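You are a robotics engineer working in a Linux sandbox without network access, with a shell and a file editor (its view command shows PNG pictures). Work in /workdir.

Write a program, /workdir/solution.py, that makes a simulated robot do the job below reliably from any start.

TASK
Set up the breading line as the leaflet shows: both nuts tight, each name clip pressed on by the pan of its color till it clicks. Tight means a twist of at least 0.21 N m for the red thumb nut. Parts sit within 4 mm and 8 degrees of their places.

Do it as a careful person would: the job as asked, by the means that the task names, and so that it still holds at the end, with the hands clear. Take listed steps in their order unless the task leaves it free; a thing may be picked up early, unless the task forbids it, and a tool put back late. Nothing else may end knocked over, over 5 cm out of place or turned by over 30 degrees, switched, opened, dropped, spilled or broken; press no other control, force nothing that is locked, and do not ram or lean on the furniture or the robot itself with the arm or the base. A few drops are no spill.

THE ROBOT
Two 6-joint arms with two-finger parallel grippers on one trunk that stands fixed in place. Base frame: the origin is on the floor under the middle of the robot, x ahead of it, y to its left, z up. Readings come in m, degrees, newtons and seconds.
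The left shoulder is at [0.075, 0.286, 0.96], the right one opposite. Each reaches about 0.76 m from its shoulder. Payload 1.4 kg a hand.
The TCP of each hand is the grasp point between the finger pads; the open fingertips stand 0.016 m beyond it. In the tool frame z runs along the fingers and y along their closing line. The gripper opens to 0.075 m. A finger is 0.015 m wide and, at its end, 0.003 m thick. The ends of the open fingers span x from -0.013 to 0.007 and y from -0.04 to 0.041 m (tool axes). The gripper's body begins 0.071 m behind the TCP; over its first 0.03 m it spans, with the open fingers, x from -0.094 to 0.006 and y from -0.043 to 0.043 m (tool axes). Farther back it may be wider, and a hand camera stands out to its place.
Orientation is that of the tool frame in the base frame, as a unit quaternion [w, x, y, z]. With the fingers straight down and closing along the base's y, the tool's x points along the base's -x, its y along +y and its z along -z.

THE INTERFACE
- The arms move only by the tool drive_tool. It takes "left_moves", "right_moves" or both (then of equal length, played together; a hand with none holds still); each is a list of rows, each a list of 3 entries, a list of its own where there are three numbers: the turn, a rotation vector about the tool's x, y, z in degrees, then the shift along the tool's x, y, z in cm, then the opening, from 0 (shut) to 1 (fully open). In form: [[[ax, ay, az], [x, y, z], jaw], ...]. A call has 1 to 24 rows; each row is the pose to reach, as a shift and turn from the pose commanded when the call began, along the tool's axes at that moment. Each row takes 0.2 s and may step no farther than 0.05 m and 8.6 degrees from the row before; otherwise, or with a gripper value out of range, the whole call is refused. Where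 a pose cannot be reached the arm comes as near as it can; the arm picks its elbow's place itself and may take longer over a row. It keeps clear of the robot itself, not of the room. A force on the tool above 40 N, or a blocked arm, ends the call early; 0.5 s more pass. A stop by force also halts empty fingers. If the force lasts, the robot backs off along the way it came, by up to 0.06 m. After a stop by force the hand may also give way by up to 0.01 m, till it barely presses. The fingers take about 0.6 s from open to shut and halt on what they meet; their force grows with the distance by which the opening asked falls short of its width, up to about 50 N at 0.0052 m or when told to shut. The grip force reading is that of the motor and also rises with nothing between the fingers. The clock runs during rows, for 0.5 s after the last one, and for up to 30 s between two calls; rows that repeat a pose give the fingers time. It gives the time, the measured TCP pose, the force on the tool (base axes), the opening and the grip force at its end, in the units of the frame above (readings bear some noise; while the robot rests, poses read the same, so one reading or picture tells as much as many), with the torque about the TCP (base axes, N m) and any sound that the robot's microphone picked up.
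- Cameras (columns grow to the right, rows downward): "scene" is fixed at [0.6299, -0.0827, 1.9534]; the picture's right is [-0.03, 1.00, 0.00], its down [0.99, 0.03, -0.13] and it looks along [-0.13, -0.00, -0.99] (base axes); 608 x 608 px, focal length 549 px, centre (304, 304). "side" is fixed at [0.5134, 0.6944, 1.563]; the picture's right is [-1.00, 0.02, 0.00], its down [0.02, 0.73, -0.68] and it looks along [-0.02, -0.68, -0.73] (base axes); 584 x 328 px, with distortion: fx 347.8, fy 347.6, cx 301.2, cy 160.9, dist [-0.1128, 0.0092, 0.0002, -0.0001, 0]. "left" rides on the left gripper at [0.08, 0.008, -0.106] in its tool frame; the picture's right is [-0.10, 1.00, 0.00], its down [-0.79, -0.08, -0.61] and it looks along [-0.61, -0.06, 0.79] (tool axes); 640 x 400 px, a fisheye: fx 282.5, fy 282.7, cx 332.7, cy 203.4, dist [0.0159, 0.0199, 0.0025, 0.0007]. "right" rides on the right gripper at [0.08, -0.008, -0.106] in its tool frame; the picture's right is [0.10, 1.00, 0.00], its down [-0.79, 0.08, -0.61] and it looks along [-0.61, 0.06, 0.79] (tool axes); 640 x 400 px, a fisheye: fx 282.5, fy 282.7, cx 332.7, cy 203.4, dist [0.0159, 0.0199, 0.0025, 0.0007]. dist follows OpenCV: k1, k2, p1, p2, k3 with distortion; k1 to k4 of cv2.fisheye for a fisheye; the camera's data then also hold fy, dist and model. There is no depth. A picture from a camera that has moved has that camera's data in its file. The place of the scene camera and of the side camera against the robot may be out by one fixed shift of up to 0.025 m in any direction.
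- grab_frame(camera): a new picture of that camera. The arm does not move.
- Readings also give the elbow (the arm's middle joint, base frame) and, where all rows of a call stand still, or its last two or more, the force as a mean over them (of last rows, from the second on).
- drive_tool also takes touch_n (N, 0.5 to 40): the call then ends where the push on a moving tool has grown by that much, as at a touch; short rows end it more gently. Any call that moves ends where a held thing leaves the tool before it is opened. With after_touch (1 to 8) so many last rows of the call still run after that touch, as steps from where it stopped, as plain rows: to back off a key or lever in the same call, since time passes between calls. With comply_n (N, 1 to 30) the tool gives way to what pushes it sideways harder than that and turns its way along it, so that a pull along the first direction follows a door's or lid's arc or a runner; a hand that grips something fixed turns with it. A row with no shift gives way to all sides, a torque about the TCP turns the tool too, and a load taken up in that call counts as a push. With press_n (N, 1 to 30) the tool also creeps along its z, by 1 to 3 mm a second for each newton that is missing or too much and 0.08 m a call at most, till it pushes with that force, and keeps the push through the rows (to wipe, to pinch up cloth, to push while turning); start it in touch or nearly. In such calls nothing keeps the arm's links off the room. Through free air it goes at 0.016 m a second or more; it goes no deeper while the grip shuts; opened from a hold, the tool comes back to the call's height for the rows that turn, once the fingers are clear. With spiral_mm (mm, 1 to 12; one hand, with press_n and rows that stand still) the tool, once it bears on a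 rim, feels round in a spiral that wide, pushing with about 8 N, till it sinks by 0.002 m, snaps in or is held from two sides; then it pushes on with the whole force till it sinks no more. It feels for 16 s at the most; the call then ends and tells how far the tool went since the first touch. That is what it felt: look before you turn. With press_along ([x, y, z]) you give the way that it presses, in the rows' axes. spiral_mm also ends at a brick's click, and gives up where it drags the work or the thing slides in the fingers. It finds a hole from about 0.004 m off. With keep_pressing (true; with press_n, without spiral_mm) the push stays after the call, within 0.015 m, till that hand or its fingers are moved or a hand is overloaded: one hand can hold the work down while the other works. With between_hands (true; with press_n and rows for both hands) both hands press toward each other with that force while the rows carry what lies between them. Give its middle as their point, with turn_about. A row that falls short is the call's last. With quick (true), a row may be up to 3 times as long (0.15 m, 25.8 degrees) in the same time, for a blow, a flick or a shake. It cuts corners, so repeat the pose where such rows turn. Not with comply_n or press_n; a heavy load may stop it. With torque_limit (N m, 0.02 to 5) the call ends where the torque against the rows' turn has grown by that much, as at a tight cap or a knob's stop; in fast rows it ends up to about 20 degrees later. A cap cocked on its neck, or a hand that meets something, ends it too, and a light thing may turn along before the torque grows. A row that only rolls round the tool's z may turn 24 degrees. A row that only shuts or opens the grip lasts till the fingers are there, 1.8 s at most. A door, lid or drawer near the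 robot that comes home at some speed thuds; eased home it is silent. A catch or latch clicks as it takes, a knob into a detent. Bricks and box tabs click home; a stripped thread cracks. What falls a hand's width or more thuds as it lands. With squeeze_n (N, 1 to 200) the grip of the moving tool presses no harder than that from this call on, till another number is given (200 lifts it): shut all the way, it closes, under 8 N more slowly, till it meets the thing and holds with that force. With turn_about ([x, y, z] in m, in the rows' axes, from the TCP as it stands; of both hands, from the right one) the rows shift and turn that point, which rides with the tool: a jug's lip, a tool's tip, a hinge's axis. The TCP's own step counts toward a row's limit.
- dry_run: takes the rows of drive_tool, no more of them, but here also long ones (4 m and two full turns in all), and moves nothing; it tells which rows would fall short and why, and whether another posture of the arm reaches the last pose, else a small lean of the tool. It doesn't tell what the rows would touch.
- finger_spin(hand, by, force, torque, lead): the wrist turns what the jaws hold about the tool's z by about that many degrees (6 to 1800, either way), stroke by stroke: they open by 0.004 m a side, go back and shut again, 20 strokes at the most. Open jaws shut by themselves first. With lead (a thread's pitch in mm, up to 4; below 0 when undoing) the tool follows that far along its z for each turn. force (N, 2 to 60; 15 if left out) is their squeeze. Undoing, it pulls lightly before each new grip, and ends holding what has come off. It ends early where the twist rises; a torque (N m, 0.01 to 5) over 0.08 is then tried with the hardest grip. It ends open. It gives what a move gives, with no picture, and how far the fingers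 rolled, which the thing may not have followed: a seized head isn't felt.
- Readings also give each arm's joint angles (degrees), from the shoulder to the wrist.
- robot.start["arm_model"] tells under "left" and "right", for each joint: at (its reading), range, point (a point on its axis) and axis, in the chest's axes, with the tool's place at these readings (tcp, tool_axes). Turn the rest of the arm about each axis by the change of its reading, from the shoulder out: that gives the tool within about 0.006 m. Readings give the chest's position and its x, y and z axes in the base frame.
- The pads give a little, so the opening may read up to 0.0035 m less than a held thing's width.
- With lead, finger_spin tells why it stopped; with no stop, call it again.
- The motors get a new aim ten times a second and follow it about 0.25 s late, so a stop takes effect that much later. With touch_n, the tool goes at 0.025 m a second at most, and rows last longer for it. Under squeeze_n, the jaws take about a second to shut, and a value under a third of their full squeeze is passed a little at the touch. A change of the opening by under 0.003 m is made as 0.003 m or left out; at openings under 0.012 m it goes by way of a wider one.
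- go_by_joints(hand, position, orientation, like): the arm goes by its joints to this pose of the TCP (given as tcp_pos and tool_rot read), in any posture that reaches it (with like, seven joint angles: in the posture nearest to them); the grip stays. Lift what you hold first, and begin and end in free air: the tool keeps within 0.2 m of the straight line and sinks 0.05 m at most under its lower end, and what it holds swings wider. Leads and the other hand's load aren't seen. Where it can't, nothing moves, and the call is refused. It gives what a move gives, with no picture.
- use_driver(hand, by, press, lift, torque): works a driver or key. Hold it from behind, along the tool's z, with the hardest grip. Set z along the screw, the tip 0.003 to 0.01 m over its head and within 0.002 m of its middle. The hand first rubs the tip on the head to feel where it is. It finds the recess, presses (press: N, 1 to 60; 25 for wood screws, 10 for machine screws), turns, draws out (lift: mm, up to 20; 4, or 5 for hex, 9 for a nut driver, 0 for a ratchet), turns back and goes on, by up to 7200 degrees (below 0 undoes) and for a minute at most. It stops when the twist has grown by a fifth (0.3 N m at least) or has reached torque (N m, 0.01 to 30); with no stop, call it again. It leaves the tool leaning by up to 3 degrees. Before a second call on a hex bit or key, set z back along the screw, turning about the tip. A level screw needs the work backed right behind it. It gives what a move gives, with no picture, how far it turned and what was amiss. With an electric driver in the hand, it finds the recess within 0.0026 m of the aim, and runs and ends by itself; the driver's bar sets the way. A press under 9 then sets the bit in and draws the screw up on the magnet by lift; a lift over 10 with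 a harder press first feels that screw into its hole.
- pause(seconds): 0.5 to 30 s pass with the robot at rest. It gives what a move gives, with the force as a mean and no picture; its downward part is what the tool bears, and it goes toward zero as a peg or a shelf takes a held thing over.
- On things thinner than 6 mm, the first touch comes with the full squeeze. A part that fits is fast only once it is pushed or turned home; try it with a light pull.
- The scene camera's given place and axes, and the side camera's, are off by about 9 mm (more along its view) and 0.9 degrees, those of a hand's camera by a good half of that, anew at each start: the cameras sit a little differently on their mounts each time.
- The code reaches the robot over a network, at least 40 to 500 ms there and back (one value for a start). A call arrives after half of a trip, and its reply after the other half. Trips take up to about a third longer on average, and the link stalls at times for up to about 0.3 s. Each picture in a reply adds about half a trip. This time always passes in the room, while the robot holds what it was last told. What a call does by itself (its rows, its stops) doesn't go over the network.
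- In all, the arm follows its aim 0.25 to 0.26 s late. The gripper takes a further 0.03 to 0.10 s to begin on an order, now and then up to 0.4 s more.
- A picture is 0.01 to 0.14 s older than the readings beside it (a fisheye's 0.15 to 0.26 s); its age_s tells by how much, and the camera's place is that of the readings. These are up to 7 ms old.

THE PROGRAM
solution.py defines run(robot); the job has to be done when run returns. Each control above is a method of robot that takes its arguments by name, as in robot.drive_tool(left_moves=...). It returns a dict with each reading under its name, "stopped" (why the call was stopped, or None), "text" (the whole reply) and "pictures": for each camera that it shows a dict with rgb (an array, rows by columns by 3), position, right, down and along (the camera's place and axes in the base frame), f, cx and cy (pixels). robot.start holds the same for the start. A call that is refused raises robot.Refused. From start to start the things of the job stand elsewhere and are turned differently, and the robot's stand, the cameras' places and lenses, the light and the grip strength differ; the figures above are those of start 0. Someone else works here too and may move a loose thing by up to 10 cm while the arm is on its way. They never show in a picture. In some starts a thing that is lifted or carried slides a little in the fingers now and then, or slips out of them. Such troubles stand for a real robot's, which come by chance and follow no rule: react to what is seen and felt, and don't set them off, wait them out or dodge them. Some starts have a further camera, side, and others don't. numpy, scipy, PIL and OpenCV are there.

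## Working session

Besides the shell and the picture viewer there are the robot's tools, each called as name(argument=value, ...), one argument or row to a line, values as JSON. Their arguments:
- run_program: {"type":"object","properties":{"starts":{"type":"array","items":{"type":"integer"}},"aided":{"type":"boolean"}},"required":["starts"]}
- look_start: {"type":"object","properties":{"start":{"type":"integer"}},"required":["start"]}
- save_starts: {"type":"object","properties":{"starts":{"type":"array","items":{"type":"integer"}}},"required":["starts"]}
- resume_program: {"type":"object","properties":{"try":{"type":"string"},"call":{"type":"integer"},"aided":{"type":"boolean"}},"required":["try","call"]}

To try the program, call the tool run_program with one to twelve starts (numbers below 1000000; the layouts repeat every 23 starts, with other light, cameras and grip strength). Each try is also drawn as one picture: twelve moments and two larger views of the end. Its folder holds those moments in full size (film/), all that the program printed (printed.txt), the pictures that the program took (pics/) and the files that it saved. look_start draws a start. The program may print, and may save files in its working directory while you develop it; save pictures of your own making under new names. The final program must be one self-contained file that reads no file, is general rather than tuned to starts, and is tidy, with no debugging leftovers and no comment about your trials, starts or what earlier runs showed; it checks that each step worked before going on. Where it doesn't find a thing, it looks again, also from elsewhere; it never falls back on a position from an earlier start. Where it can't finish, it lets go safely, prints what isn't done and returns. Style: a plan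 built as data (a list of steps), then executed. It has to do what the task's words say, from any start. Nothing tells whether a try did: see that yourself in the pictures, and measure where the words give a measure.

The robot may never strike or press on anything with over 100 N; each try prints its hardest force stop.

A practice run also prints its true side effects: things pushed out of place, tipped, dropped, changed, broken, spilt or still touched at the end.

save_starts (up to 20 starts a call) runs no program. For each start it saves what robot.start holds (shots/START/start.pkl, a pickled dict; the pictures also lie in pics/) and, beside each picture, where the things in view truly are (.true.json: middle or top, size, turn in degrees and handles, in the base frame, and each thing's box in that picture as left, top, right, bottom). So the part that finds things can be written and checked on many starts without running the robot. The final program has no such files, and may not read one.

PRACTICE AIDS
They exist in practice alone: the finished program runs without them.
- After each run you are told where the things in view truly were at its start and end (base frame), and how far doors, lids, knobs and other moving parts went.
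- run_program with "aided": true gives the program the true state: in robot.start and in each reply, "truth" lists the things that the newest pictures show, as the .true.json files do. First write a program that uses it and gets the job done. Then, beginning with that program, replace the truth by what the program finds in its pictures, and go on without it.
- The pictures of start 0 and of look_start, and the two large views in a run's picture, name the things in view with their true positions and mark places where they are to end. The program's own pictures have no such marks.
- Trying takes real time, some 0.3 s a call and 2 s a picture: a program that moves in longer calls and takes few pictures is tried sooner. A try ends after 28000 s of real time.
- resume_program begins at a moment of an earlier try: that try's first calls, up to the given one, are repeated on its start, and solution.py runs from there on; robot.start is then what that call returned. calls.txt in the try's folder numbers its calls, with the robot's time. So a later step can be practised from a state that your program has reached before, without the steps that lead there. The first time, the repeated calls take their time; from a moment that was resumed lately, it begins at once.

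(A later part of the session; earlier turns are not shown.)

```bash
cd /workdir; cat src/k_choose.py src/j_terrain.py src/j_u_lost.py
```

```text
# ---------------------------------------------------------------- choosing arms, grasps and places

FINGER_ROOM, RELEASE_ROOM = 0.012, 0.007
HANDLING_COST, TOWING_COST, MISHAP_COST = 4, 2, 3
# Where a part can stand on the frame's deck for a while: x, y, yaw and a cost.
DECK_SPOTS = {GUARD: [(x, y * step, yaw, abs(y)) for x, step in ((-143, 35), (-52.5, 60), (52.5, 60), (175, 60))
                      for y in (-1, 0, 1) for yaw in (-90, 90)],
              NUT: [(x, -94, 0, 2) for x in (-52.5, 52.5)]}
STROKE_HEADINGS, STROKE_PITCHES = np.arange(-270, 270, 6), (0, 15, 28, 35, 41, 46, 50)
STROKE_HEIGHT, STROKE_OPENING, LONGEST_STROKE = 0.0155, 0.037, 90
STROKES = np.array([[hand_pose(EZ * STROKE_HEIGHT, heading, pitch) for heading in STROKE_HEADINGS]
                    for pitch in STROKE_PITCHES])
FRICTION_RADIUS = 0.19
# The robot's own body ends at this x and z; balls about the hand keep clear of it.
BODY_EDGE = np.array([0.166, 0.851])
HAND_BALLS = np.array([[-0.044, 0, -0.055, 0.065], [-0.044, 0, -0.122, 0.052], [0.08, 0, -0.106, 0.015]])

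Way = collections.namedtuple("Way", "cost arm grasp twist spot")
Tow = collections.namedtuple("Tow", "arm grasp shift frames blockers")


def reach_cost(arm, tools):
    """How awkward it is for the arm to come down to each of the poses; infinite where it cannot."""
    balls = placed(tools, HAND_BALLS[:, :3])[..., ::2]
    apart = (length(np.maximum(balls - BODY_EDGE, 0)) - HAND_BALLS[:, 3]).min(-1)
    cost = np.where(apart > 0.018, np.exp(3 - apart / 0.01), np.inf)
    for height in (0, 0.04):
        joints, spare = arm.joints_for(tools + np.outer((0, 0, height, 0), (0, 0, 0, 1)))
        room = np.minimum(joints - JOINT_RANGE[:, 0], JOINT_RANGE[:, 1] - joints).min(-1)
        room = np.minimum(room, joints[..., 1] + 30)
        cost = cost + np.where((spare > 0.004) & (room > 5), np.exp(1 - spare / 0.012) + np.exp(1 - room / 8), np.inf)
    return cost


def clearance_cost(terrain, tools, openings):
    """How tight it is around the gripper and its camera's view at each of the poses; infinite where it would touch."""
    openings = np.broadcast_to(np.minimum(openings, FULL_OPENING) / MM, tools.shape[:-2]).round().ravel()
    flat, cost = tools.reshape(-1, 4, 4), np.full(len(openings), np.inf)
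    for opening, first in itertools.product(set(openings), range(0, len(flat), 1000)):
        clear = first + np.flatnonzero(openings[first:first + 1000] == opening)
        for extra, price in enumerate((3, 1.2, 0.4, 0)):
            clear = clear[terrain.headroom(flat[clear], hand_cloud(opening), extra) > 0.5 * MM]
            cost[clear] = price
    return (cost + 3 * (terrain.headroom(flat, SIGHT_LINE) < 0)).reshape(tools.shape[:-2])


def tool_costs(arms, terrain, tools, openings, wanted=True):
    """For each arm, the cost of having its hand at each of the poses."""
    costs = np.where(wanted, [reach_cost(arm, tools) for arm in arms], np.inf)
    usable = np.isfinite(costs).any(0)
    costs[:, usable] += clearance_cost(terrain, tools[usable], np.broadcast_to(openings, usable.shape)[usable])
    return costs


def finger_room(twist):
    return FINGER_ROOM + np.abs(twist) * 0.6 * MM


def terrain_later(world, part, frame):
    """The terrain by the time of a part's turn, with the frame at this pose and the seats before it taken."""
    earlier = itertools.takewhile(lambda seat: part.name not in seat.names, SEATS)
    things = [(seat.kind.shape, frame @ seat.pose) for seat in earlier] + [(FRAME.shape, frame)]
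    return Terrain(things + [(other.shape, other.pose) for other in world.loose() if other is not part])


def pick_costs(world, part, terrain=None):
    """The cost of taking a part from where it is, by arm, grasp and twist."""
    kind, twists = part.kind, np.array(TWISTS)
    tools = part.pose @ kind.approaches
    turned = tools @ inverse(kind.grasps)[:, None]
    free = world.floor_room(turned, part) > 0
    free &= kind.period > 0 and not (part.carrier or part.askew)
    openings = kind.widths[:, None] + finger_room(twists)
    costs = tool_costs(world.arms, terrain or world.terrain(part if part.askew else None), tools, openings, free | (twists == 0))
    if part.askew:
        upright = flat_pose(0.5, 0, 0, TABLE + 0.2)
        costs += clearance_cost(Terrain([(part.shape, upright)]), upright @ kind.approaches, openings)
    mishaps = np.array([part.mishaps[arm.hand] for arm in world.arms])
    return costs + (kind.costs + MISHAP_COST * mishaps)[..., None] + np.abs(twists) / 6


def seat_costs(world, seat, frame, also=()):
    """The cost of letting a part go at a seat, by arm and grasp, were the frame at this pose and more seats taken."""
    kind, shift = seat.kind, frame @ inverse(world.frame.pose)
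    terrain = Terrain([(other.shape, shift @ other.pose) for other in [world.frame] + world.seated()]
                      + [(other.kind.shape, frame @ other.pose) for other in also])
    costs = tool_costs(world.arms, terrain, frame @ seat.goals[:, None] @ kind.grasps, kind.widths + seat.room)
    return kind.any_turn((costs + seat.prices[:, None]).min(1)) + seat.steepness


def free_spots(world, part, tow):
    """Poses where a part could stand for a while: as they are now, as they are after a tow, and their costs."""
    places = np.vstack(GROUND[::6, ::6])
    spots = np.array([flat_pose(0, 0, yaw) for yaw in range(0, part.kind.period or 1, 30)])[:, None].repeat(len(places), 1)
    spots[..., :2, 3] = places
    room = world.floor_room(spots, part, tow.frames if tow else ())
    free = (room > 0.008) & (world.overhang(spots, part) < 0)
    now = later = spots[free]
    costs = 2.5 * np.exp(-room[free] / 0.02)
    terrain, sole = world.terrain(part), (part.kind.footprint + 0.012 * EZ, np.full(len(part.kind.footprint), 4))
    towing_hand = apply(FRAME.grasps[tow.grasp] if tow else pose(EZ), hand_cloud(60)[0])
    for x, y, yaw, cost in DECK_SPOTS.get(part.kind, ()):
        at = flat_pose(x * MM, y * MM, yaw, DECK * MM)
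        clear = part.shape.distance(apply(inverse(at), towing_hand)).min() > 0.02
        if clear and (part.kind is GUARD or not tow) and terrain.headroom(world.frame.pose @ at, sole) > 0:
            later = np.vstack([later, [(tow.frames[-1] if tow else world.frame.pose) @ at]])
            now, costs = np.vstack([now, [world.frame.pose @ at]]), np.r_[costs, cost]
    return now, later, costs + 2 * length(now[:, :2, 3] - part.pose[:2, 3]) + HANDLING_COST


def best_way(world, costs, spot=None):
    arm, grasp, twist = np.unravel_index(costs.argmin(), costs.shape)
    return Way(costs.min(), world.arms[arm], grasp, twist, spot)


def way_by_spot(world, part, picks, seats, tow=None):
    """The best way to a spot from which the part can go on to its seat, after the tow if there is one."""
    kind, openings = part.kind, part.kind.widths + FINGER_ROOM
    now, later, costs = free_spots(world, part, tow)
    terrains = world.terrain(part), terrain_later(world, part, tow.frames[-1]) if tow else world.terrain(part)

    def totals(down, up):
        up = up + kind.costs
        onward = np.minimum((up + seats[:, None]).min((0, 2)), up.min((0, 2)) + 5 * HANDLING_COST)
        return kind.any_turn(down), onward + (kind.any_turn(down) + picks.min(-1)[:, None]).min((0, 2))

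    best = Way(np.inf, None, 0, 0, None)
    if len(now):
        reaches = [np.array([reach_cost(arm, at[:, None] @ kind.grasps) for arm in world.arms]) for at in (now, later)]
        bounds = costs + totals(*reaches)[1]
        for batch in np.array_split(bounds.argsort(), len(now) // 30 + 1)[:12]:
            if bounds[batch[0]] >= best.cost:
                break
            down, total = totals(*[tool_costs(world.arms, terrain, at[batch, None] @ kind.grasps, openings)
                                   for terrain, at in zip(terrains, (now, later))])
            k = (total + costs[batch]).argmin()
            way = best_way(world, picks + down[:, k, :, None], now[batch[k]])._replace(cost=total[k] + costs[batch[k]])
            best = min(best, way, key=lambda way: way.cost)
    return best


def way_to_seat(world, part, seat):
    """The best way for a part toward its seat: straight there, or to a spot where it is taken anew."""
    picks, seats = pick_costs(world, part), seat_costs(world, seat, world.frame.pose)
    ways = [best_way(world, picks + seats[..., None])]
    if np.isfinite(picks.min()) and ways[0].cost > picks.min() + seats.min() + HANDLING_COST + 2:
        ways.append(way_by_spot(world, part, picks + part.moves ** 2, seats))
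    return min(ways, key=lambda way: way.cost)


def hindrance(world, seat, empty):
    """How much harder the other empty seats get to reach once this one is taken."""
    costs = [[min(seat_costs(world, other, world.frame.pose, also).min(), 30) for also in ([seat], [])]
             for other in empty if other is not seat]
    return sum(after - before for after, before in costs)


def stroke_costs(costs):
    """From the costs along STROKE_HEADINGS, those of strokes by their first heading and their span."""
    costs, spans = np.minimum(costs, 1e4), np.arange(3, LONGEST_STROKE // 6 + 1)
    sums, first = np.cumsum(costs, -1), np.arange(1, len(STROKE_HEADINGS) - spans[-1])[:, None]
    means = (sums[..., first + spans] - sums[..., first - 1]) / (spans + 1)
    ends = costs[..., first] + costs[..., first + spans]
    steepness = (np.maximum(np.array(STROKE_PITCHES) - 32, 0) / 6) ** 2
    return means + 0.3 * ends + 55 / spans + steepness[:, None, None], first[:, 0], spans


@functools.cache
def seat_tools():
    """For each seat, the hand's poses there in the frame's axes, with their costs among the parts before it."""
    frame, found = flat_pose(0.5, 0, 0), []
    things = [(FRAME.shape, frame)]
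    for seat in SEATS:
        terrain, kind = Terrain(things), seat.kind
        tools = seat.goals[:, None] @ kind.grasps
        costs = clearance_cost(terrain, frame @ tools, kind.widths + seat.room) + seat.prices[:, None]
        costs += kind.costs + seat.steepness
        found.append((tools[costs < costs.min() + 16], costs[costs < costs.min() + 16]))
        if kind is NUT:
            tools = seat.pose @ STROKES
            found.append((tools, clearance_cost(terrain, frame @ tools, STROKE_OPENING)))
        things.append((kind.shape, frame @ seat.pose))
    return found


def working_costs(world, frames):
    """How awkward all the seats are to reach with the frame at each of these poses."""
    total = 0
    for tools, costs in seat_tools():
        clear = np.isfinite(costs)
        reach = np.full((len(world.arms), len(frames), *costs.shape), np.inf)
        reach[:, :, clear] = [reach_cost(arm, frames[:, None] @ tools[clear]) + costs[clear] for arm in world.arms]
        if costs.ndim > 1:
            reach = stroke_costs(reach)[0]
        total = total + np.minimum(np.moveaxis(reach, 1, 0).reshape(len(frames), -1).min(1), 40)
    return total


def towed(frame, point, shift):
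    """The frame's poses while a point of it is drawn along a straight way; it swings in behind that point."""
    frames, count = [], max(1, round(float(length(shift)) / 0.015))
    for _ in range(count):
        lever = frame[:3, :3] @ (point - (*FRAME.outline.mean(1), 0))
        swing = np.cross(lever, shift / count)[2] / (FRICTION_RADIUS ** 2 + length(lever[:2]) ** 2)
        frame = nudge(frame @ pose(point), np.r_[shift / count, 0, 0, swing]) @ pose(-point)
        frames.append(frame)
    return np.array(frames)


def tows_from(world, grips, point, longest, fixed):
    """The tows that the best of some grips at one point of the frame allow, each with its cost."""
    frame, loose = world.frame.pose, world.loose()
    own = np.flatnonzero(np.isfinite(grips).any(0))
    for reach, angle in itertools.product(np.arange(0.03, longest, 0.02), range(130, 231, 10)):
        shift = rot_z(angle) @ EX * reach
        costs = grips[:, own] + [reach_cost(arm, pose(shift) @ frame @ FRAME.grasps[own]) for arm in world.arms]
        arm, grasp = np.unravel_index(costs.argmin(), costs.shape)
        frames = towed(frame, point, shift)
        overhang = world.overhang(frames[-1], world.frame)
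        if costs.min() < 12 and overhang < 0.03:
            gaps = np.array([outside(FRAME, placed(inverse(frames) @ part.pose, part.kind.footprint)[..., :2]).min()
                             for part in loose])
            blockers = [part for part, room in zip(loose, gaps) if room < 0.004 + 0.04 * reach]
            cost = TOWING_COST + 0.5 * costs.min() + 10 * reach + np.exp(-gaps.clip(0) / 0.012).sum()
            cost += max(overhang - 0.012, 0) / 0.01
            cost += sum(HANDLING_COST * (0.3 + part.moves + part.kind.face_height / 0.05) for part in blockers)
            cost += sum(1000 for part in blockers if part in fixed)
            yield cost, Tow(world.arms[arm], own[grasp], shift, frames, blockers)


def hemmed_in(world, frame):
    """The loose parts that would get much harder to take with the frame at this pose."""
    return [part for part in world.loose()
            if outside(FRAME, apply(inverse(frame) @ part.pose, part.kind.footprint)[:, :2]).min() < 0.07
            and pick_costs(world, part, terrain_later(world, part, frame)).min() > pick_costs(world, part).min() + 6]


def choose_tow(world, fixed):
    """How best to draw the frame to where all its seats are in reach, if at all. Parts in fixed stay.
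    A frame that can be held in few places is first drawn only a little nearer."""
    grips = tool_costs(world.arms, world.terrain(), world.frame.pose @ FRAME.grasps, FRAME.widths + FINGER_ROOM)
    grips = np.where(grips + FRAME.costs < 12, grips + FRAME.costs, np.inf)
    points = (FRAME.grasps @ inverse(PINCH))[:, :3, 3].round(4)
    usable = np.unique(points[np.isfinite(grips).any(0)], axis=0)
    options = [option for point in usable for option in
               tows_from(world, np.where((points == point).all(1), grips, np.inf), point, 0.26 if len(usable) > 6 else 0.1, fixed)]
    poses = [world.frame.pose] + [tow.frames[-1] for _, tow in options]
    keys = np.round([[at[0, 3] / 0.015, at[1, 3] / 0.04, yaw_of(at) / 6] for at in poses])
    _, first, same = np.unique(keys, axis=0, return_index=True, return_inverse=True)
    totals = 2 * working_costs(world, np.array(poses)[first])[same.ravel()] + ([0] + [cost for cost, _ in options])
    if totals.argmin() == 0:
        return None
    tow = options[totals.argmin() - 1][1]
    tow.blockers.extend(part for part in hemmed_in(world, tow.frames[-1]) if part not in tow.blockers + fixed)
    tow.blockers.sort(key=lambda part: part.kind is GUARD)
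    return tow


# ---------------------------------------------------------------- keeping the hand clear

MARGINS = (1, 2, 3, 5, 7, 10, 14, 20)
TERRAIN_ORIGIN, TERRAIN_SIZE = np.array([-0.1, -0.95]), (1200, 1900)


def cells_of(points):
    cells = ((points[..., :2] - TERRAIN_ORIGIN) / MM + 0.5).astype(np.int32)
    return cells.clip(0, np.subtract(TERRAIN_SIZE, 1))


def paint(image, points, value):
    """Fills the convex hull of points on a map with cells of 1 mm."""
    return cv2.fillConvexPoly(image, cv2.convexHull(cells_of(points)[:, ::-1].astype(np.int32)), value)


class Terrain:
    """The height of what stands on the table, grown sideways by each of the margins."""

    def __init__(self, things):
        tops = []
        for shape, at in things:
            solids = [list(itertools.product(*box)) for box in np.stack([shape.low, shape.high], -1)]
            solids += [np.vstack([ring(x, y, z, radius) for z in ends]) for x, y, radius, *ends in shape.posts]
            tops += [apply(at, corners) for corners in solids]
        heights = np.full(TERRAIN_SIZE, TABLE, np.float32)
        for corners in sorted(tops, key=lambda corners: corners[:, 2].max()):
            paint(heights, corners, float(corners[:, 2].max()))
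        self.layers = []
        for step in np.diff((0, *MARGINS)):
            heights = cv2.dilate(heights, cv2.getStructuringElement(cv2.MORPH_ELLIPSE, (2 * step + 1,) * 2))
            self.layers.append(heights)
        self.layers = np.array(self.layers)

    def headroom(self, poses, cloud, extra=0):
        """For each pose, how high a cloud stays over the terrain, with its margins so many levels wider."""
        points, levels = placed(poses, cloud[0]), cloud[1]
        cells = cells_of(points)
        ground = self.layers[np.minimum(levels + extra, len(MARGINS) - 1), cells[..., 0], cells[..., 1]]
        return (points[..., 2] - ground - levels * MM).min(-1)


SIGHT_LINE = np.linspace((0.018, 0, -0.017), (0.068, 0, -0.089), 25), np.zeros(25, int)


@functools.cache
def hand_cloud(opening_mm):
    """Points on the gripper and its camera, with the level of margin that each needs."""
    pieces = [*gripper_pieces(opening_mm * MM), *(np.array(list(itertools.product(*box))) * MM for box in CAMERA)]
    points = np.vstack([fill(corners, count) for corners, count in zip(pieces, (6, 4, 4, 3) * 2 + (7, 4, 3, 4))])
    points = points[np.unique((points / 0.003).round(), axis=0, return_index=True)[1]]
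    return points, np.digitize(-points[:, 2], np.array([0, 15, 35, 55]) * MM)


# ---------------------------------------------------------------- a part that may lie any way up

BLURS = (9, 6, 4, 2.5, 1.5)
RESTING_FACES = [rot_x(90), rot_x(-90), rot_y(90), rot_y(-90), rot_x(180)]


class Clues:
    """What a picture tells of a lost part: edges and patches of its colour that no other part accounts for."""

    def __init__(self, fit, part):
        view, self.into_camera = fit.view, inverse(fit.camera)
        colour = (likeness(Chart(view, fit.camera).against_table(view.smooth), part.colour) - 0.5) * view.usable
        for other in fit.bodies:
            if other.seen and length(np.subtract(other.colour, part.colour)) < 0.2:
                pixels = view.project(apply(self.into_camera @ other.pose, other.shape.points))
                cv2.fillConvexPoly(colour, cv2.convexHull(pixels.round().astype(np.int32)), 0)
        fit.blank_others(part)
        slope = np.stack(np.gradient(np.sqrt(view.smooth + 20), axis=(1, 0)), -1) @ (1, 1j)
        edges = (slope ** 2).sum(-1) / ((np.abs(slope) ** 2).sum(-1) + 0.25 ** 2) * view.usable
        self.view, self.scale = view, view.focal[0] * MM / length((self.into_camera @ part.lost_at)[:3, 3])
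        self.maps = {blur: (gaussian_filter(edges, blur * self.scale) * np.hypot(blur * self.scale, 1),
                            gaussian_filter(colour, blur * self.scale / 2)) for blur in BLURS}

    def scores(self, poses, points, steps, blur):
        """How well the edge samples of the part suit the picture, blurred by so many mm, at each of the poses."""
        def read(image, pixels):
            column, row = np.moveaxis((pixels + 0.5).astype(int).clip(0, np.subtract(image.shape[::-1], 1)), -1, 0)
            return image[row, column]

        inner = 0.8 * points + 0.2 * points.mean(0)
        pixels, onward, inside = (self.view.project(placed(self.into_camera @ poses, cloud))
                                  for cloud in (points, points + unit(steps) * MM, inner))
        along = (onward - pixels) @ (1, 1j)
        edges, colour = self.maps[blur]
        across = -(read(edges, pixels) * along.conj() ** 2).real / (np.abs(along) + 1e-9) / self.scale
        return (across + 0.6 * read(colour, inside)).mean(-1)


def likeliest_pose(terrain, part, clues, places):
    """The pose of a lost part that best suits the clues, at rest on the terrain near one of some places."""
    random, shape = np.random.default_rng(len(clues)), part.shape
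    pick = random.permutation(len(shape.points))[:90]
    points, steps, middle = shape.points[pick], shape.steps[pick], shape.bounds.mean(0)
    cloud = shape.points[::1 + len(shape.points) // 150]
    cloud = cloud, np.zeros(len(cloud), int)

    def posed(middles, rotations):
        poses = np.tile(np.eye(4), (len(middles), 1, 1))
        poses[:, :3, :3], poses[:, :3, 3] = rotations, middles - rotations @ middle
        return poses

    def turns(vectors):
        return Rotation.from_rotvec(vectors).as_matrix()

    def scores(poses, blur):
        afloat = np.minimum(np.abs(terrain.headroom(poses, cloud)) / 0.015, 1)
        return np.mean([view.scores(poses, points, steps, blur) for view in clues], 0) - 0.1 * afloat

    found, count = [], 4000
    for place, width in places:
        tips = turns(random.normal(0, 22 * DEG, (count, 3)) * (1, 1, 0) * (random.random((count, 1)) < 0.7))
        tips[:count // 8] = np.resize(RESTING_FACES, (count // 8, 3, 3))
        poses = posed(place + random.normal(0, width, (count, 3)), turns(np.outer(random.uniform(0, 7, count), EZ)) @ tips)
        poses[:, 2, 3] -= terrain.headroom(poses, cloud)
        found.append(poses[np.argsort(-scores(poses, BLURS[0]))[:12]])
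    best = np.vstack([[part.pose], *found])
    for blur in np.repeat(BLURS, 3):
        draws = random.normal(0, 0.7 * blur * MM, (len(best), 4000 // len(best), 6))
        draws[:, 0] = 0
        starts, flat = best.repeat(draws.shape[1], 0), draws.reshape(-1, 6)
        poses = posed(placed(starts, middle[None])[:, 0] + flat[:, :3],
                      turns(flat[:, 3:] / length(points - middle).mean()) @ starts[:, :3, :3])
        marks = scores(poses, blur).reshape(len(best), -1)
        best = poses.reshape(len(best), -1, 4, 4)[np.arange(len(best)), marks.argmax(1)]
        best = best[np.argsort(-marks.max(1))[:int(0.8 * len(best)) + 1]]
    return best[0]
```

```bash
cd /workdir; cat src/i_world.py src/g_parts.py
```

```text
# ---------------------------------------------------------------- what is where

SURVEYED = spread(3, 0.3, 0.2, 2)
RESTING = spread(0.25, 0.05, 0.03, 0.12)
SLIPPING = spread(0.1, 0.4, 0.3, 0.2)
SEEN, WELL_SEEN, IN_VIEW = 0.3, 0.55, 12


class Part(Body):
    def __init__(self, name, kind, colour):
        super().__init__(name, kind.shape, None, SURVEYED)
        self.kind, self.colour = kind, colour
        self.holder = self.in_hand = self.seat = self.refuge = self.lost_at = None
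        self.askew = False
        self.moves = self.touch_ups = 0
        self.tight, self.stalls, self.twists, self.slips = False, 0, [], []
        self.mishaps = {hand: np.zeros(len(kind.grasps)) for hand in SIDE}
        if kind is not FRAME:
            self.cov[6:, 6:] = np.diag((0.5 * MM / np.abs(kind.shape.bounds).max(0)) ** 2)

    def loosen(self, slide, pivot):
        """Sets the doubt about a held part to how far it may have slid and pivoted between the pads."""
        tool = self.pose @ inverse(self.in_hand)
        lever = self.pose[:3, 3] - (tool @ inverse(PINCH))[:3, 3]
        axes, wobble = tool[:3, :3].T, self.kind.wobble
        ways = np.block([[axes, 0 * axes], [np.cross(axes, lever), axes]])
        ways *= np.r_[np.array([slide, 0.4, slide]) * MM, np.array([wobble, pivot, wobble]) * DEG][:, None]
        self.doubt(ways.T @ ways)

    def refitted(self, fit, start):
        """A copy of the part, searched for by itself in the picture of a fit, far around a pose."""
        trial = copy.copy(self)
        trial.pose, trial.cov, trial.carrier = start, self.cov.copy(), None
        if self.holder:
            trial.loosen(4, 8)
        else:
            trial.doubt(spread(6, 3, 3, 6) if self.seat or self.askew else spread(8, 0.3, 0.2, 8))
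        others = [body for body in fit.bodies if body is not self]
        Fit(fit.view, fit.camera, np.zeros((6, 6)), [trial], others).solve(NEAR)
        return trial

    def lay(self, at):
        """Sets the pose of a part that was lost. One that is nearly upright on the table is taken to be so."""
        self.askew = tilt_of(at) > 6 or at[2, 3] > TABLE + 0.006
        self.pose = at if self.askew else flat_pose(*at[:2, 3], yaw_of(at))
        self.doubt(spread(3, 3, 3, 3) if self.askew else SURVEYED)

    def adopt(self, trial):
        vars(self).update(vars(trial), carrier=self.carrier)

    @property
    def missing(self):
        """Whether the last picture had the part's place in view, and did not show it there."""
        return self.seen > IN_VIEW and self.agreement < SEEN

    def confirm(self, in_view=False):
        if self.missing or in_view and self.seen <= IN_VIEW:
            if not (self.holder or self.seat or self.kind is FRAME):
                self.lost_at = self.pose
            raise Trouble(f"the {self.name} is not where it was expected")


class World:
    """The parts' poses, kept up to date from the scene camera and the hands' cameras."""

    def __init__(self, robot):
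        self.robot = robot
        self.parts = {name: Part(name, kind, colour) for name, kind, colour in PARTS}
        self.frame = self.parts["frame"]
        self.scene_camera = self.leaflet = self.table = None
        self.troubled = False
        self.arms = [Arm(robot, hand) for hand in SIDE]

    def seated(self):
        return [part for part in self.parts.values() if part.seat]

    def loose(self):
        """The parts that stand on the table, but for the frame."""
        return [part for part in self.parts.values() if not part.carrier and part is not self.frame]

    def things(self, without=None):
        things = [(part.shape, part.pose) for part in self.parts.values() if part is not without and not part.holder]
        return things + [(LEAFLET, self.leaflet @ pose((0, -0.04, 0)))]

    def terrain(self, without=None):
        return Terrain(self.things(without))

    def floor_room(self, poses, part, frames=()):
        """How far a part at each of the poses would be from other things, and from the frame at further poses."""
        free = np.ones(TERRAIN_SIZE, np.uint8)
        for shape, at in self.things(without=part) + [(FRAME.shape, at) for at in frames]:
            paint(free, apply(at, shape.points), 0)
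        cells = cells_of(placed(poses, part.kind.footprint))
        return cv2.distanceTransform(free, cv2.DIST_L2, 3)[cells[..., 0], cells[..., 1]].min(-1) * MM

    def overhang(self, poses, part):
        """How far a part at each of the poses would stand out beyond where the table is known to be."""
        points = placed(poses, part.kind.footprint)[..., :2]
        return np.maximum(self.table[0] - points, points - self.table[1]).max((-1, -2))

    def outline_table(self):
        """The table is known to lie under the parts and between them."""
        points = np.vstack([apply(part.pose, part.kind.footprint) for part in self.parts.values()])
        self.table = np.array([points.min(0), points.max(0)])[:, :2]

    def move_frame(self, to):
        shift = to @ inverse(self.frame.pose)
        for part in self.parts.values():
            if part is self.frame or part.carrier == "frame":
                part.pose = shift @ part.pose

    def scene_view(self):
        return View(self.robot.grab_frame(camera="scene")["pictures"]["scene"])

    def scene_fit(self):
        """The parts that are not lost, as a new picture of the scene camera shows them."""
        known = [copy.copy(part) for part in self.parts.values() if part.lost_at is None]
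        return Fit(self.scene_view(), self.scene_camera, np.diag(spread(1, 1, 0.05, 0.05) ** 2), known).solve()

    def survey(self):
        """Finds all parts in the scene camera's picture, and by their sizes that camera's height."""
        view = self.scene_view()
        self.frame.pose, _, camera = Chart(view, view.stated).find(FRAME, STEEL, [], TABLE, spread(0, 20, 0, 0))
        chart = Chart(view, camera)
        self.leaflet = chart.find_leaflet(self.frame.pose).pose
        self.find_loose(chart)
        for part in self.parts.values():
            part.doubt(spread(8, 0.2, 0.1, 2))
        fit = Fit(view, camera, np.diag(spread(0, 6, 0.4, 0) ** 2), list(self.parts.values())).solve()
        self.scene_camera = fit.camera
        for part in self.parts.values():
            part.doubt(SURVEYED)
        self.frame.doubt(RESTING)
        self.outline_table()

    def find_loose(self, chart):
        others = [(LEAFLET, self.leaflet)] + [(part.shape, part.pose) for part in self.parts.values() if part not in self.loose()]
        for part in self.loose():
            found, part.mark, _ = chart.find(part.kind, part.colour, others)
            if part.kind is GUARD and part.pose is not None and found[:3, 0] @ part.pose[:3, 0] < 0:
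                found = GUARD.turned_round(found)
            if part.pose is None or part.mark > 0.35 and not part.kind.alike(found, part.pose):
                part.pose = found
            part.doubt(SURVEYED)
            others.append((part.shape, part.pose))

    def survey_again(self):
        """Finds the frame and the loose parts anew, since any of them may have been moved."""
        view = self.scene_view()
        chart = Chart(view, self.scene_camera)
        frame, *riders = (Body(part.name, part.shape, part.pose, RESTING, part.carrier)
                          for part in self.parts.values() if part not in self.loose())
        frame.doubt(spread(8, 0.2, 0.1, 4))
        Fit(view, self.scene_camera, np.zeros((6, 6)), [frame, *riders]).solve(NEAR)
        self.move_frame(frame.pose if frame.agreement > SEEN else chart.find(FRAME, STEEL, [])[0])
        self.frame.doubt(SURVEYED)
        for part in self.parts.values():
            if part.carrier and not part.seat:
                part.doubt(spread(10, 0.3, 0.2, 5))
        self.find_loose(chart)

    def look(self, arm, target=None):
        """Updates the arm's true pose and the parts' from a picture of the hand's camera.
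        With a target the fit searches widely, and for that part once more if it is not well seen."""
        view = arm.picture()
        mask_gripper(view, arm.mount, arm.opening)
        camera, cov, _ = arm.camera_belief()
        bodies = [part for part in self.parts.values() if part.holder in (None, arm) and part.lost_at is None]
        for part in bodies:
            part.cov[:6, :6] += np.diag((SLIPPING if part.holder else RESTING) ** 2)
            if part.holder:
                part.move_to(camera @ inverse(arm.mount) @ part.in_hand)
        fit = Fit(view, camera, cov, bodies)
        fit.state[:6] = gap(arm.tool @ arm.mount, camera)
        fit.solve(NEAR_AND_FAR if target else ())
        arm.learn_camera(fit.camera, fit.cov[:6, :6])
        if target and target is not self.frame and target.agreement < WELL_SEEN:
            trial = target.refitted(fit, target.pose)
            if trial.agreement > target.agreement + 0.08 and trial.seen > 0.6 * target.seen:
                target.adopt(trial)
        if arm.load:
            arm.load.in_hand = inverse(arm.tool) @ arm.load.pose
        return fit


# ---------------------------------------------------------------- the parts (mm, from the middle of the foot)

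DECK, FLOOR = 58, 5
WINDOWS = (-105, 0, 105)
STUD_X, STUD_Y, STUD_TOP = 110, 98, 76
RIB_Y, RIB_TOP = -98, 63.5
CUP_HOLE = (187.5, 30)


def frame_shape():
    deck = (DECK - 2.6, DECK)
    cuts = [-165] + [x + side * 45.6 for x in WINDOWS for side in (-1, 1)] + [220]
    boxes = [(-165, 220, -115, -73.5, *deck), (-165, 220, 73.5, 118, *deck), (-165, 220, -115, 118, 2.3, FLOOR)]
    boxes += [(x0, x1, -74, 74, *deck) for x0, x1 in zip(cuts[::2], cuts[1::2])]
    boxes += [(x, x + 2.7, -115, 118, 3, DECK - 1) for x in (-165, 217.3)]
    boxes += [(x - 15, x + 15, RIB_Y - 3.75, RIB_Y + 3.75, DECK - 1, RIB_TOP) for x in WINDOWS]
    studs = [(x, STUD_Y, 3.7, DECK, STUD_TOP) for x in (-STUD_X, STUD_X)]
    return Shape(boxes, studs, [ring(*CUP_HOLE, DECK, 21)], spacing=4)


def guard_shape():
    holes = [ring(x, 0, 5, 4.8, 12) for x in (-STUD_X, STUD_X)]
    return Shape([(-140, 140, -15.5, 19.5, 0, 5), (-85, 85, 4.3, 8.3, 1, 75)], lines=holes, spacing=3)


def pan_shape():
    rims = [[(x * 50.5, y * 78, z) for x, y in ((-1, -1), (1, -1), (1, 1), (-1, 1), (-1, -1))] for z in (48, 50)]
    blocks = [(-38.5, 38.5, -66, 66, 0, 2)]
    for side in (-1, 1):
        for inner, outer, z in ((0, 8, (48, 50)), (-1, 1, (25, 48)), (-5, -3.5, (0, 25))):
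            blocks += [(*sorted((side * (42.5 + inner), side * (42.5 + outer))), -70 - outer, 70 + outer, *z),
                       (-42.5 - outer, 42.5 + outer, *sorted((side * (70 + inner), side * (70 + outer))), *z)]
    return Shape(lines=rims + rounded(42.5, 70, 50, 8) + rounded(39.2, 66.6, 0, 8), blocks=blocks, spacing=3)


def grid_shape(bars, half):
    boxes = [(x - half, x + half, -60, 60, 7.7, 10) for x in np.linspace(half - 33, 33 - half, bars)]
    for side in (-1, 1):
        boxes += [(-32.6, 32.6, *sorted((side * 50.4, side * 54)), 0.7, 7.8),
                  (-2, 2, *sorted((side * 36, side * 57.5)), 8, 42)]
    return Shape(boxes, spacing=3)


def bridge_shape():
    return Shape([(-16.5, 16.5, -60, 60, 10.5, 13.5), (-16.5, -14, -60, 60, 0, 12.5),
                  (14, 16.5, -60, 60, 0, 12.5), (-2, 2, -20, 20, 12.5, 30)])


def leaflet_shape():
    sheet = [[(x * 210, y * 134, y * 265) for x, y in ((-1, 0), (1, 0), (1, 1), (-1, 1), (-1, 0))]]
    return Shape(lines=sheet, blocks=[(-210, 210, 27 * k + 27, 195, 0, 53 * k + 53) for k in range(5)], spacing=6)


PINCH = pose((0, 0, -0.009))
PITCHES = (-25, -12, 0, 10, 20, 28, 35, 41, 46, 50, 54, 59, 65, 72)
# Fingers that shut askew on a part turn it their way; that takes one which is out of square reach.
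TWISTS = (0, -15, 15, -30, 30)


def hand_pose(point, heading, pitch):
    """The tool's pose when its fingertips pinch at a point, close level and lean toward a heading."""
    return pose(point, rot_z(heading) @ rot_y(-pitch) @ FINGERS_DOWN) @ PINCH


class Kind:
    """What alike parts share.
    face: the rectangle (x0, x1, y0, y1) and the height that show from above.
    period: the turn in degrees that leaves the part the same, 0 for a round one.
    holds: where the fingers may pinch it (x, y, z), the heading along its faces there, its width, a cost.
    wobble: by how many degrees it may sit askew between the pads."""

    def __init__(self, shape, face, period, holds, squeeze=200, wobble=1.5):
        self.shape, self.period, self.squeeze, self.wobble = shape, period, squeeze, wobble
        self.outline, self.face_height = np.reshape(face[:4], (2, 2)) * MM, face[4] * MM
        self.footprint = np.array(list(itertools.product(*np.linspace(*self.outline.T, 13).T, [0])))
        self.turns = np.array([pose(rotation=rot_z(angle)) for angle in range(0, 360, period or 15)])
        ways = [([hand_pose(np.multiply(point, MM), heading + flip + twist, pitch) for twist in TWISTS],
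                 width * MM, cost + (pitch / 40) ** 2 + max(0, pitch - 50) / 4)
                for *point, heading, width, cost in holds for flip in (0, 180) for pitch in PITCHES]
        self.approaches, self.widths, self.costs = map(np.array, zip(*ways))
        self.grasps, self.pitches = self.approaches[:, 0], np.resize(PITCHES, len(ways))
        turned = (self.turns[:, None] @ self.grasps).reshape(len(self.turns), -1, 16)
        self.twins = np.array([length(rows[:, None] - turned[0]).argmin(1) for rows in turned])

    def turned_round(self, at):
        """The pose at which the part has the same outline, but faces the other way."""
        middle = pose((*self.outline.mean(1), 0))
        return at @ middle @ pose(rotation=rot_z(180)) @ inverse(middle)

    def alike(self, at, other):
        """Whether the part lies much the same at two poses."""
        return length(placed(at @ self.turns, self.shape.points) - apply(other, self.shape.points)).mean(-1).min() < 0.008

    def kinship(self, grasp):
        """From 0 to 1, how much each grasp is like this one."""
        apart = self.grasps - self.grasps[grasp]
        return np.exp(-(length(apart[:, :3, 3]) / 0.04) ** 2 - (apart[:, :3, :3] ** 2).sum((1, 2)))

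    def any_turn(self, costs):
        """Costs by grasp, where each of the turns that leave the part the same will do."""
        return costs[..., self.twins].min(-2)


FRAME = Kind(frame_shape(), (-165, 220, -115, 120, DECK), 360,
             [(x, y, DECK - 2, 90, 14, abs(x - 27) / 50) for x in (-52.5, 52.5) for y in (-52, -35, 35, 52)]
             + [(x, y, DECK - 2, 0, width, 0.5) for x in (-80, -20, 22, 80, 128) for y, width in ((-94.25, 41.5), (95.75, 44.5))])
GUARD = Kind(guard_shape(), (-140, 140, -15.5, 19.5, 5), 360,
             [(x, 6.25, 62, 0, 3.5, abs(x) / 60) for x in range(-60, 61, 20)], wobble=0.7)
NUT = Kind(Shape(posts=[(0, 0, 13.8, 4.7, 16), (0, 0, 9.4, 0, 4.7)], lines=[ring(0, 0, 16, 4.4, 12)]), (-14, 14, -14, 14, 14), 0,
           [(0, 0, 11.5, heading, 28, 0) for heading in range(0, 180, 15)])
PAN = Kind(pan_shape(), (-50.5, 50.5, -78, 78, 50), 180,
           [(x, y, 48, 90, 8, abs(y) / 50) for x in (-46.5, 46.5) for y in (-48, -24, 0, 24, 48)]
           + [(x, y, 48, 0, 8, 0.8 + abs(x) / 50) for x in (-22, 0, 22) for y in (-74, 74)], wobble=3)
TABS = [(0, y, 34, heading, width, cost) for y in (-46, 46) for heading, width, cost in ((90, 4, 0), (0, 21.5, 1))]
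SIFTER = Kind(grid_shape(9, 2.5), (-33, 33, -60, 60, 10), 180, TABS)
DRAINER = Kind(grid_shape(5, 1.6), (-33, 33, -60, 60, 10), 180, TABS)
BRIDGE = Kind(bridge_shape(), (-16.5, 16.5, -60, 60, 12), 180, [(0, 0, 25, 90, 4, 0), (0, 0, 25, 0, 40, 1.5)])
CLIP = Kind(Shape([(-26, 26, -10, 10, 0, 14)]), (-26, 26, -10, 10, 12), 180,
            [(0, 0, 11.5, 0, 20, 0), (0, 0, 11.5, 90, 52, 4)])
CUP = Kind(Shape(posts=[(0, 0, 19.5, 0, 85)], lines=[ring(0, 0, 85, 17.5)], spacing=3), (-20, 20, -20, 20, 85), 0,
           [(0, 0, 70, heading, 39, 0) for heading in range(0, 180, 15)], 25)
LEAFLET = leaflet_shape()

# Colours against the table's, as logarithms: brightness, red over green, green over blue.
STEEL, WHITE, YELLOW, ORANGE = (0.55, 0, 0), (0.7, 0.02, 0.04), (0.3, 0.18, 0.9), (0.3, 0.5, 0.4)
RED, GREEN, BLUE, PURPLE = (0.05, 0.72, 0.08), (0.14, -0.4, 0.35), (-0.13, -0.33, -0.37), (-0.07, 0.2, -0.3)

PARTS = [("frame", FRAME, STEEL), ("white pan", PAN, WHITE), ("yellow pan", PAN, YELLOW),
         ("orange pan", PAN, ORANGE), ("guard", GUARD, STEEL), ("sifting grid", SIFTER, BLUE),
         ("draining grid", DRAINER, PURPLE), ("bridge 1", BRIDGE, GREEN), ("bridge 2", BRIDGE, GREEN),
         ("nut 1", NUT, RED), ("nut 2", NUT, RED), ("egg clip", CLIP, YELLOW), ("crumbs clip", CLIP, ORANGE),
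         ("starch clip", CLIP, WHITE), ("cup", CUP, STEEL)]
```

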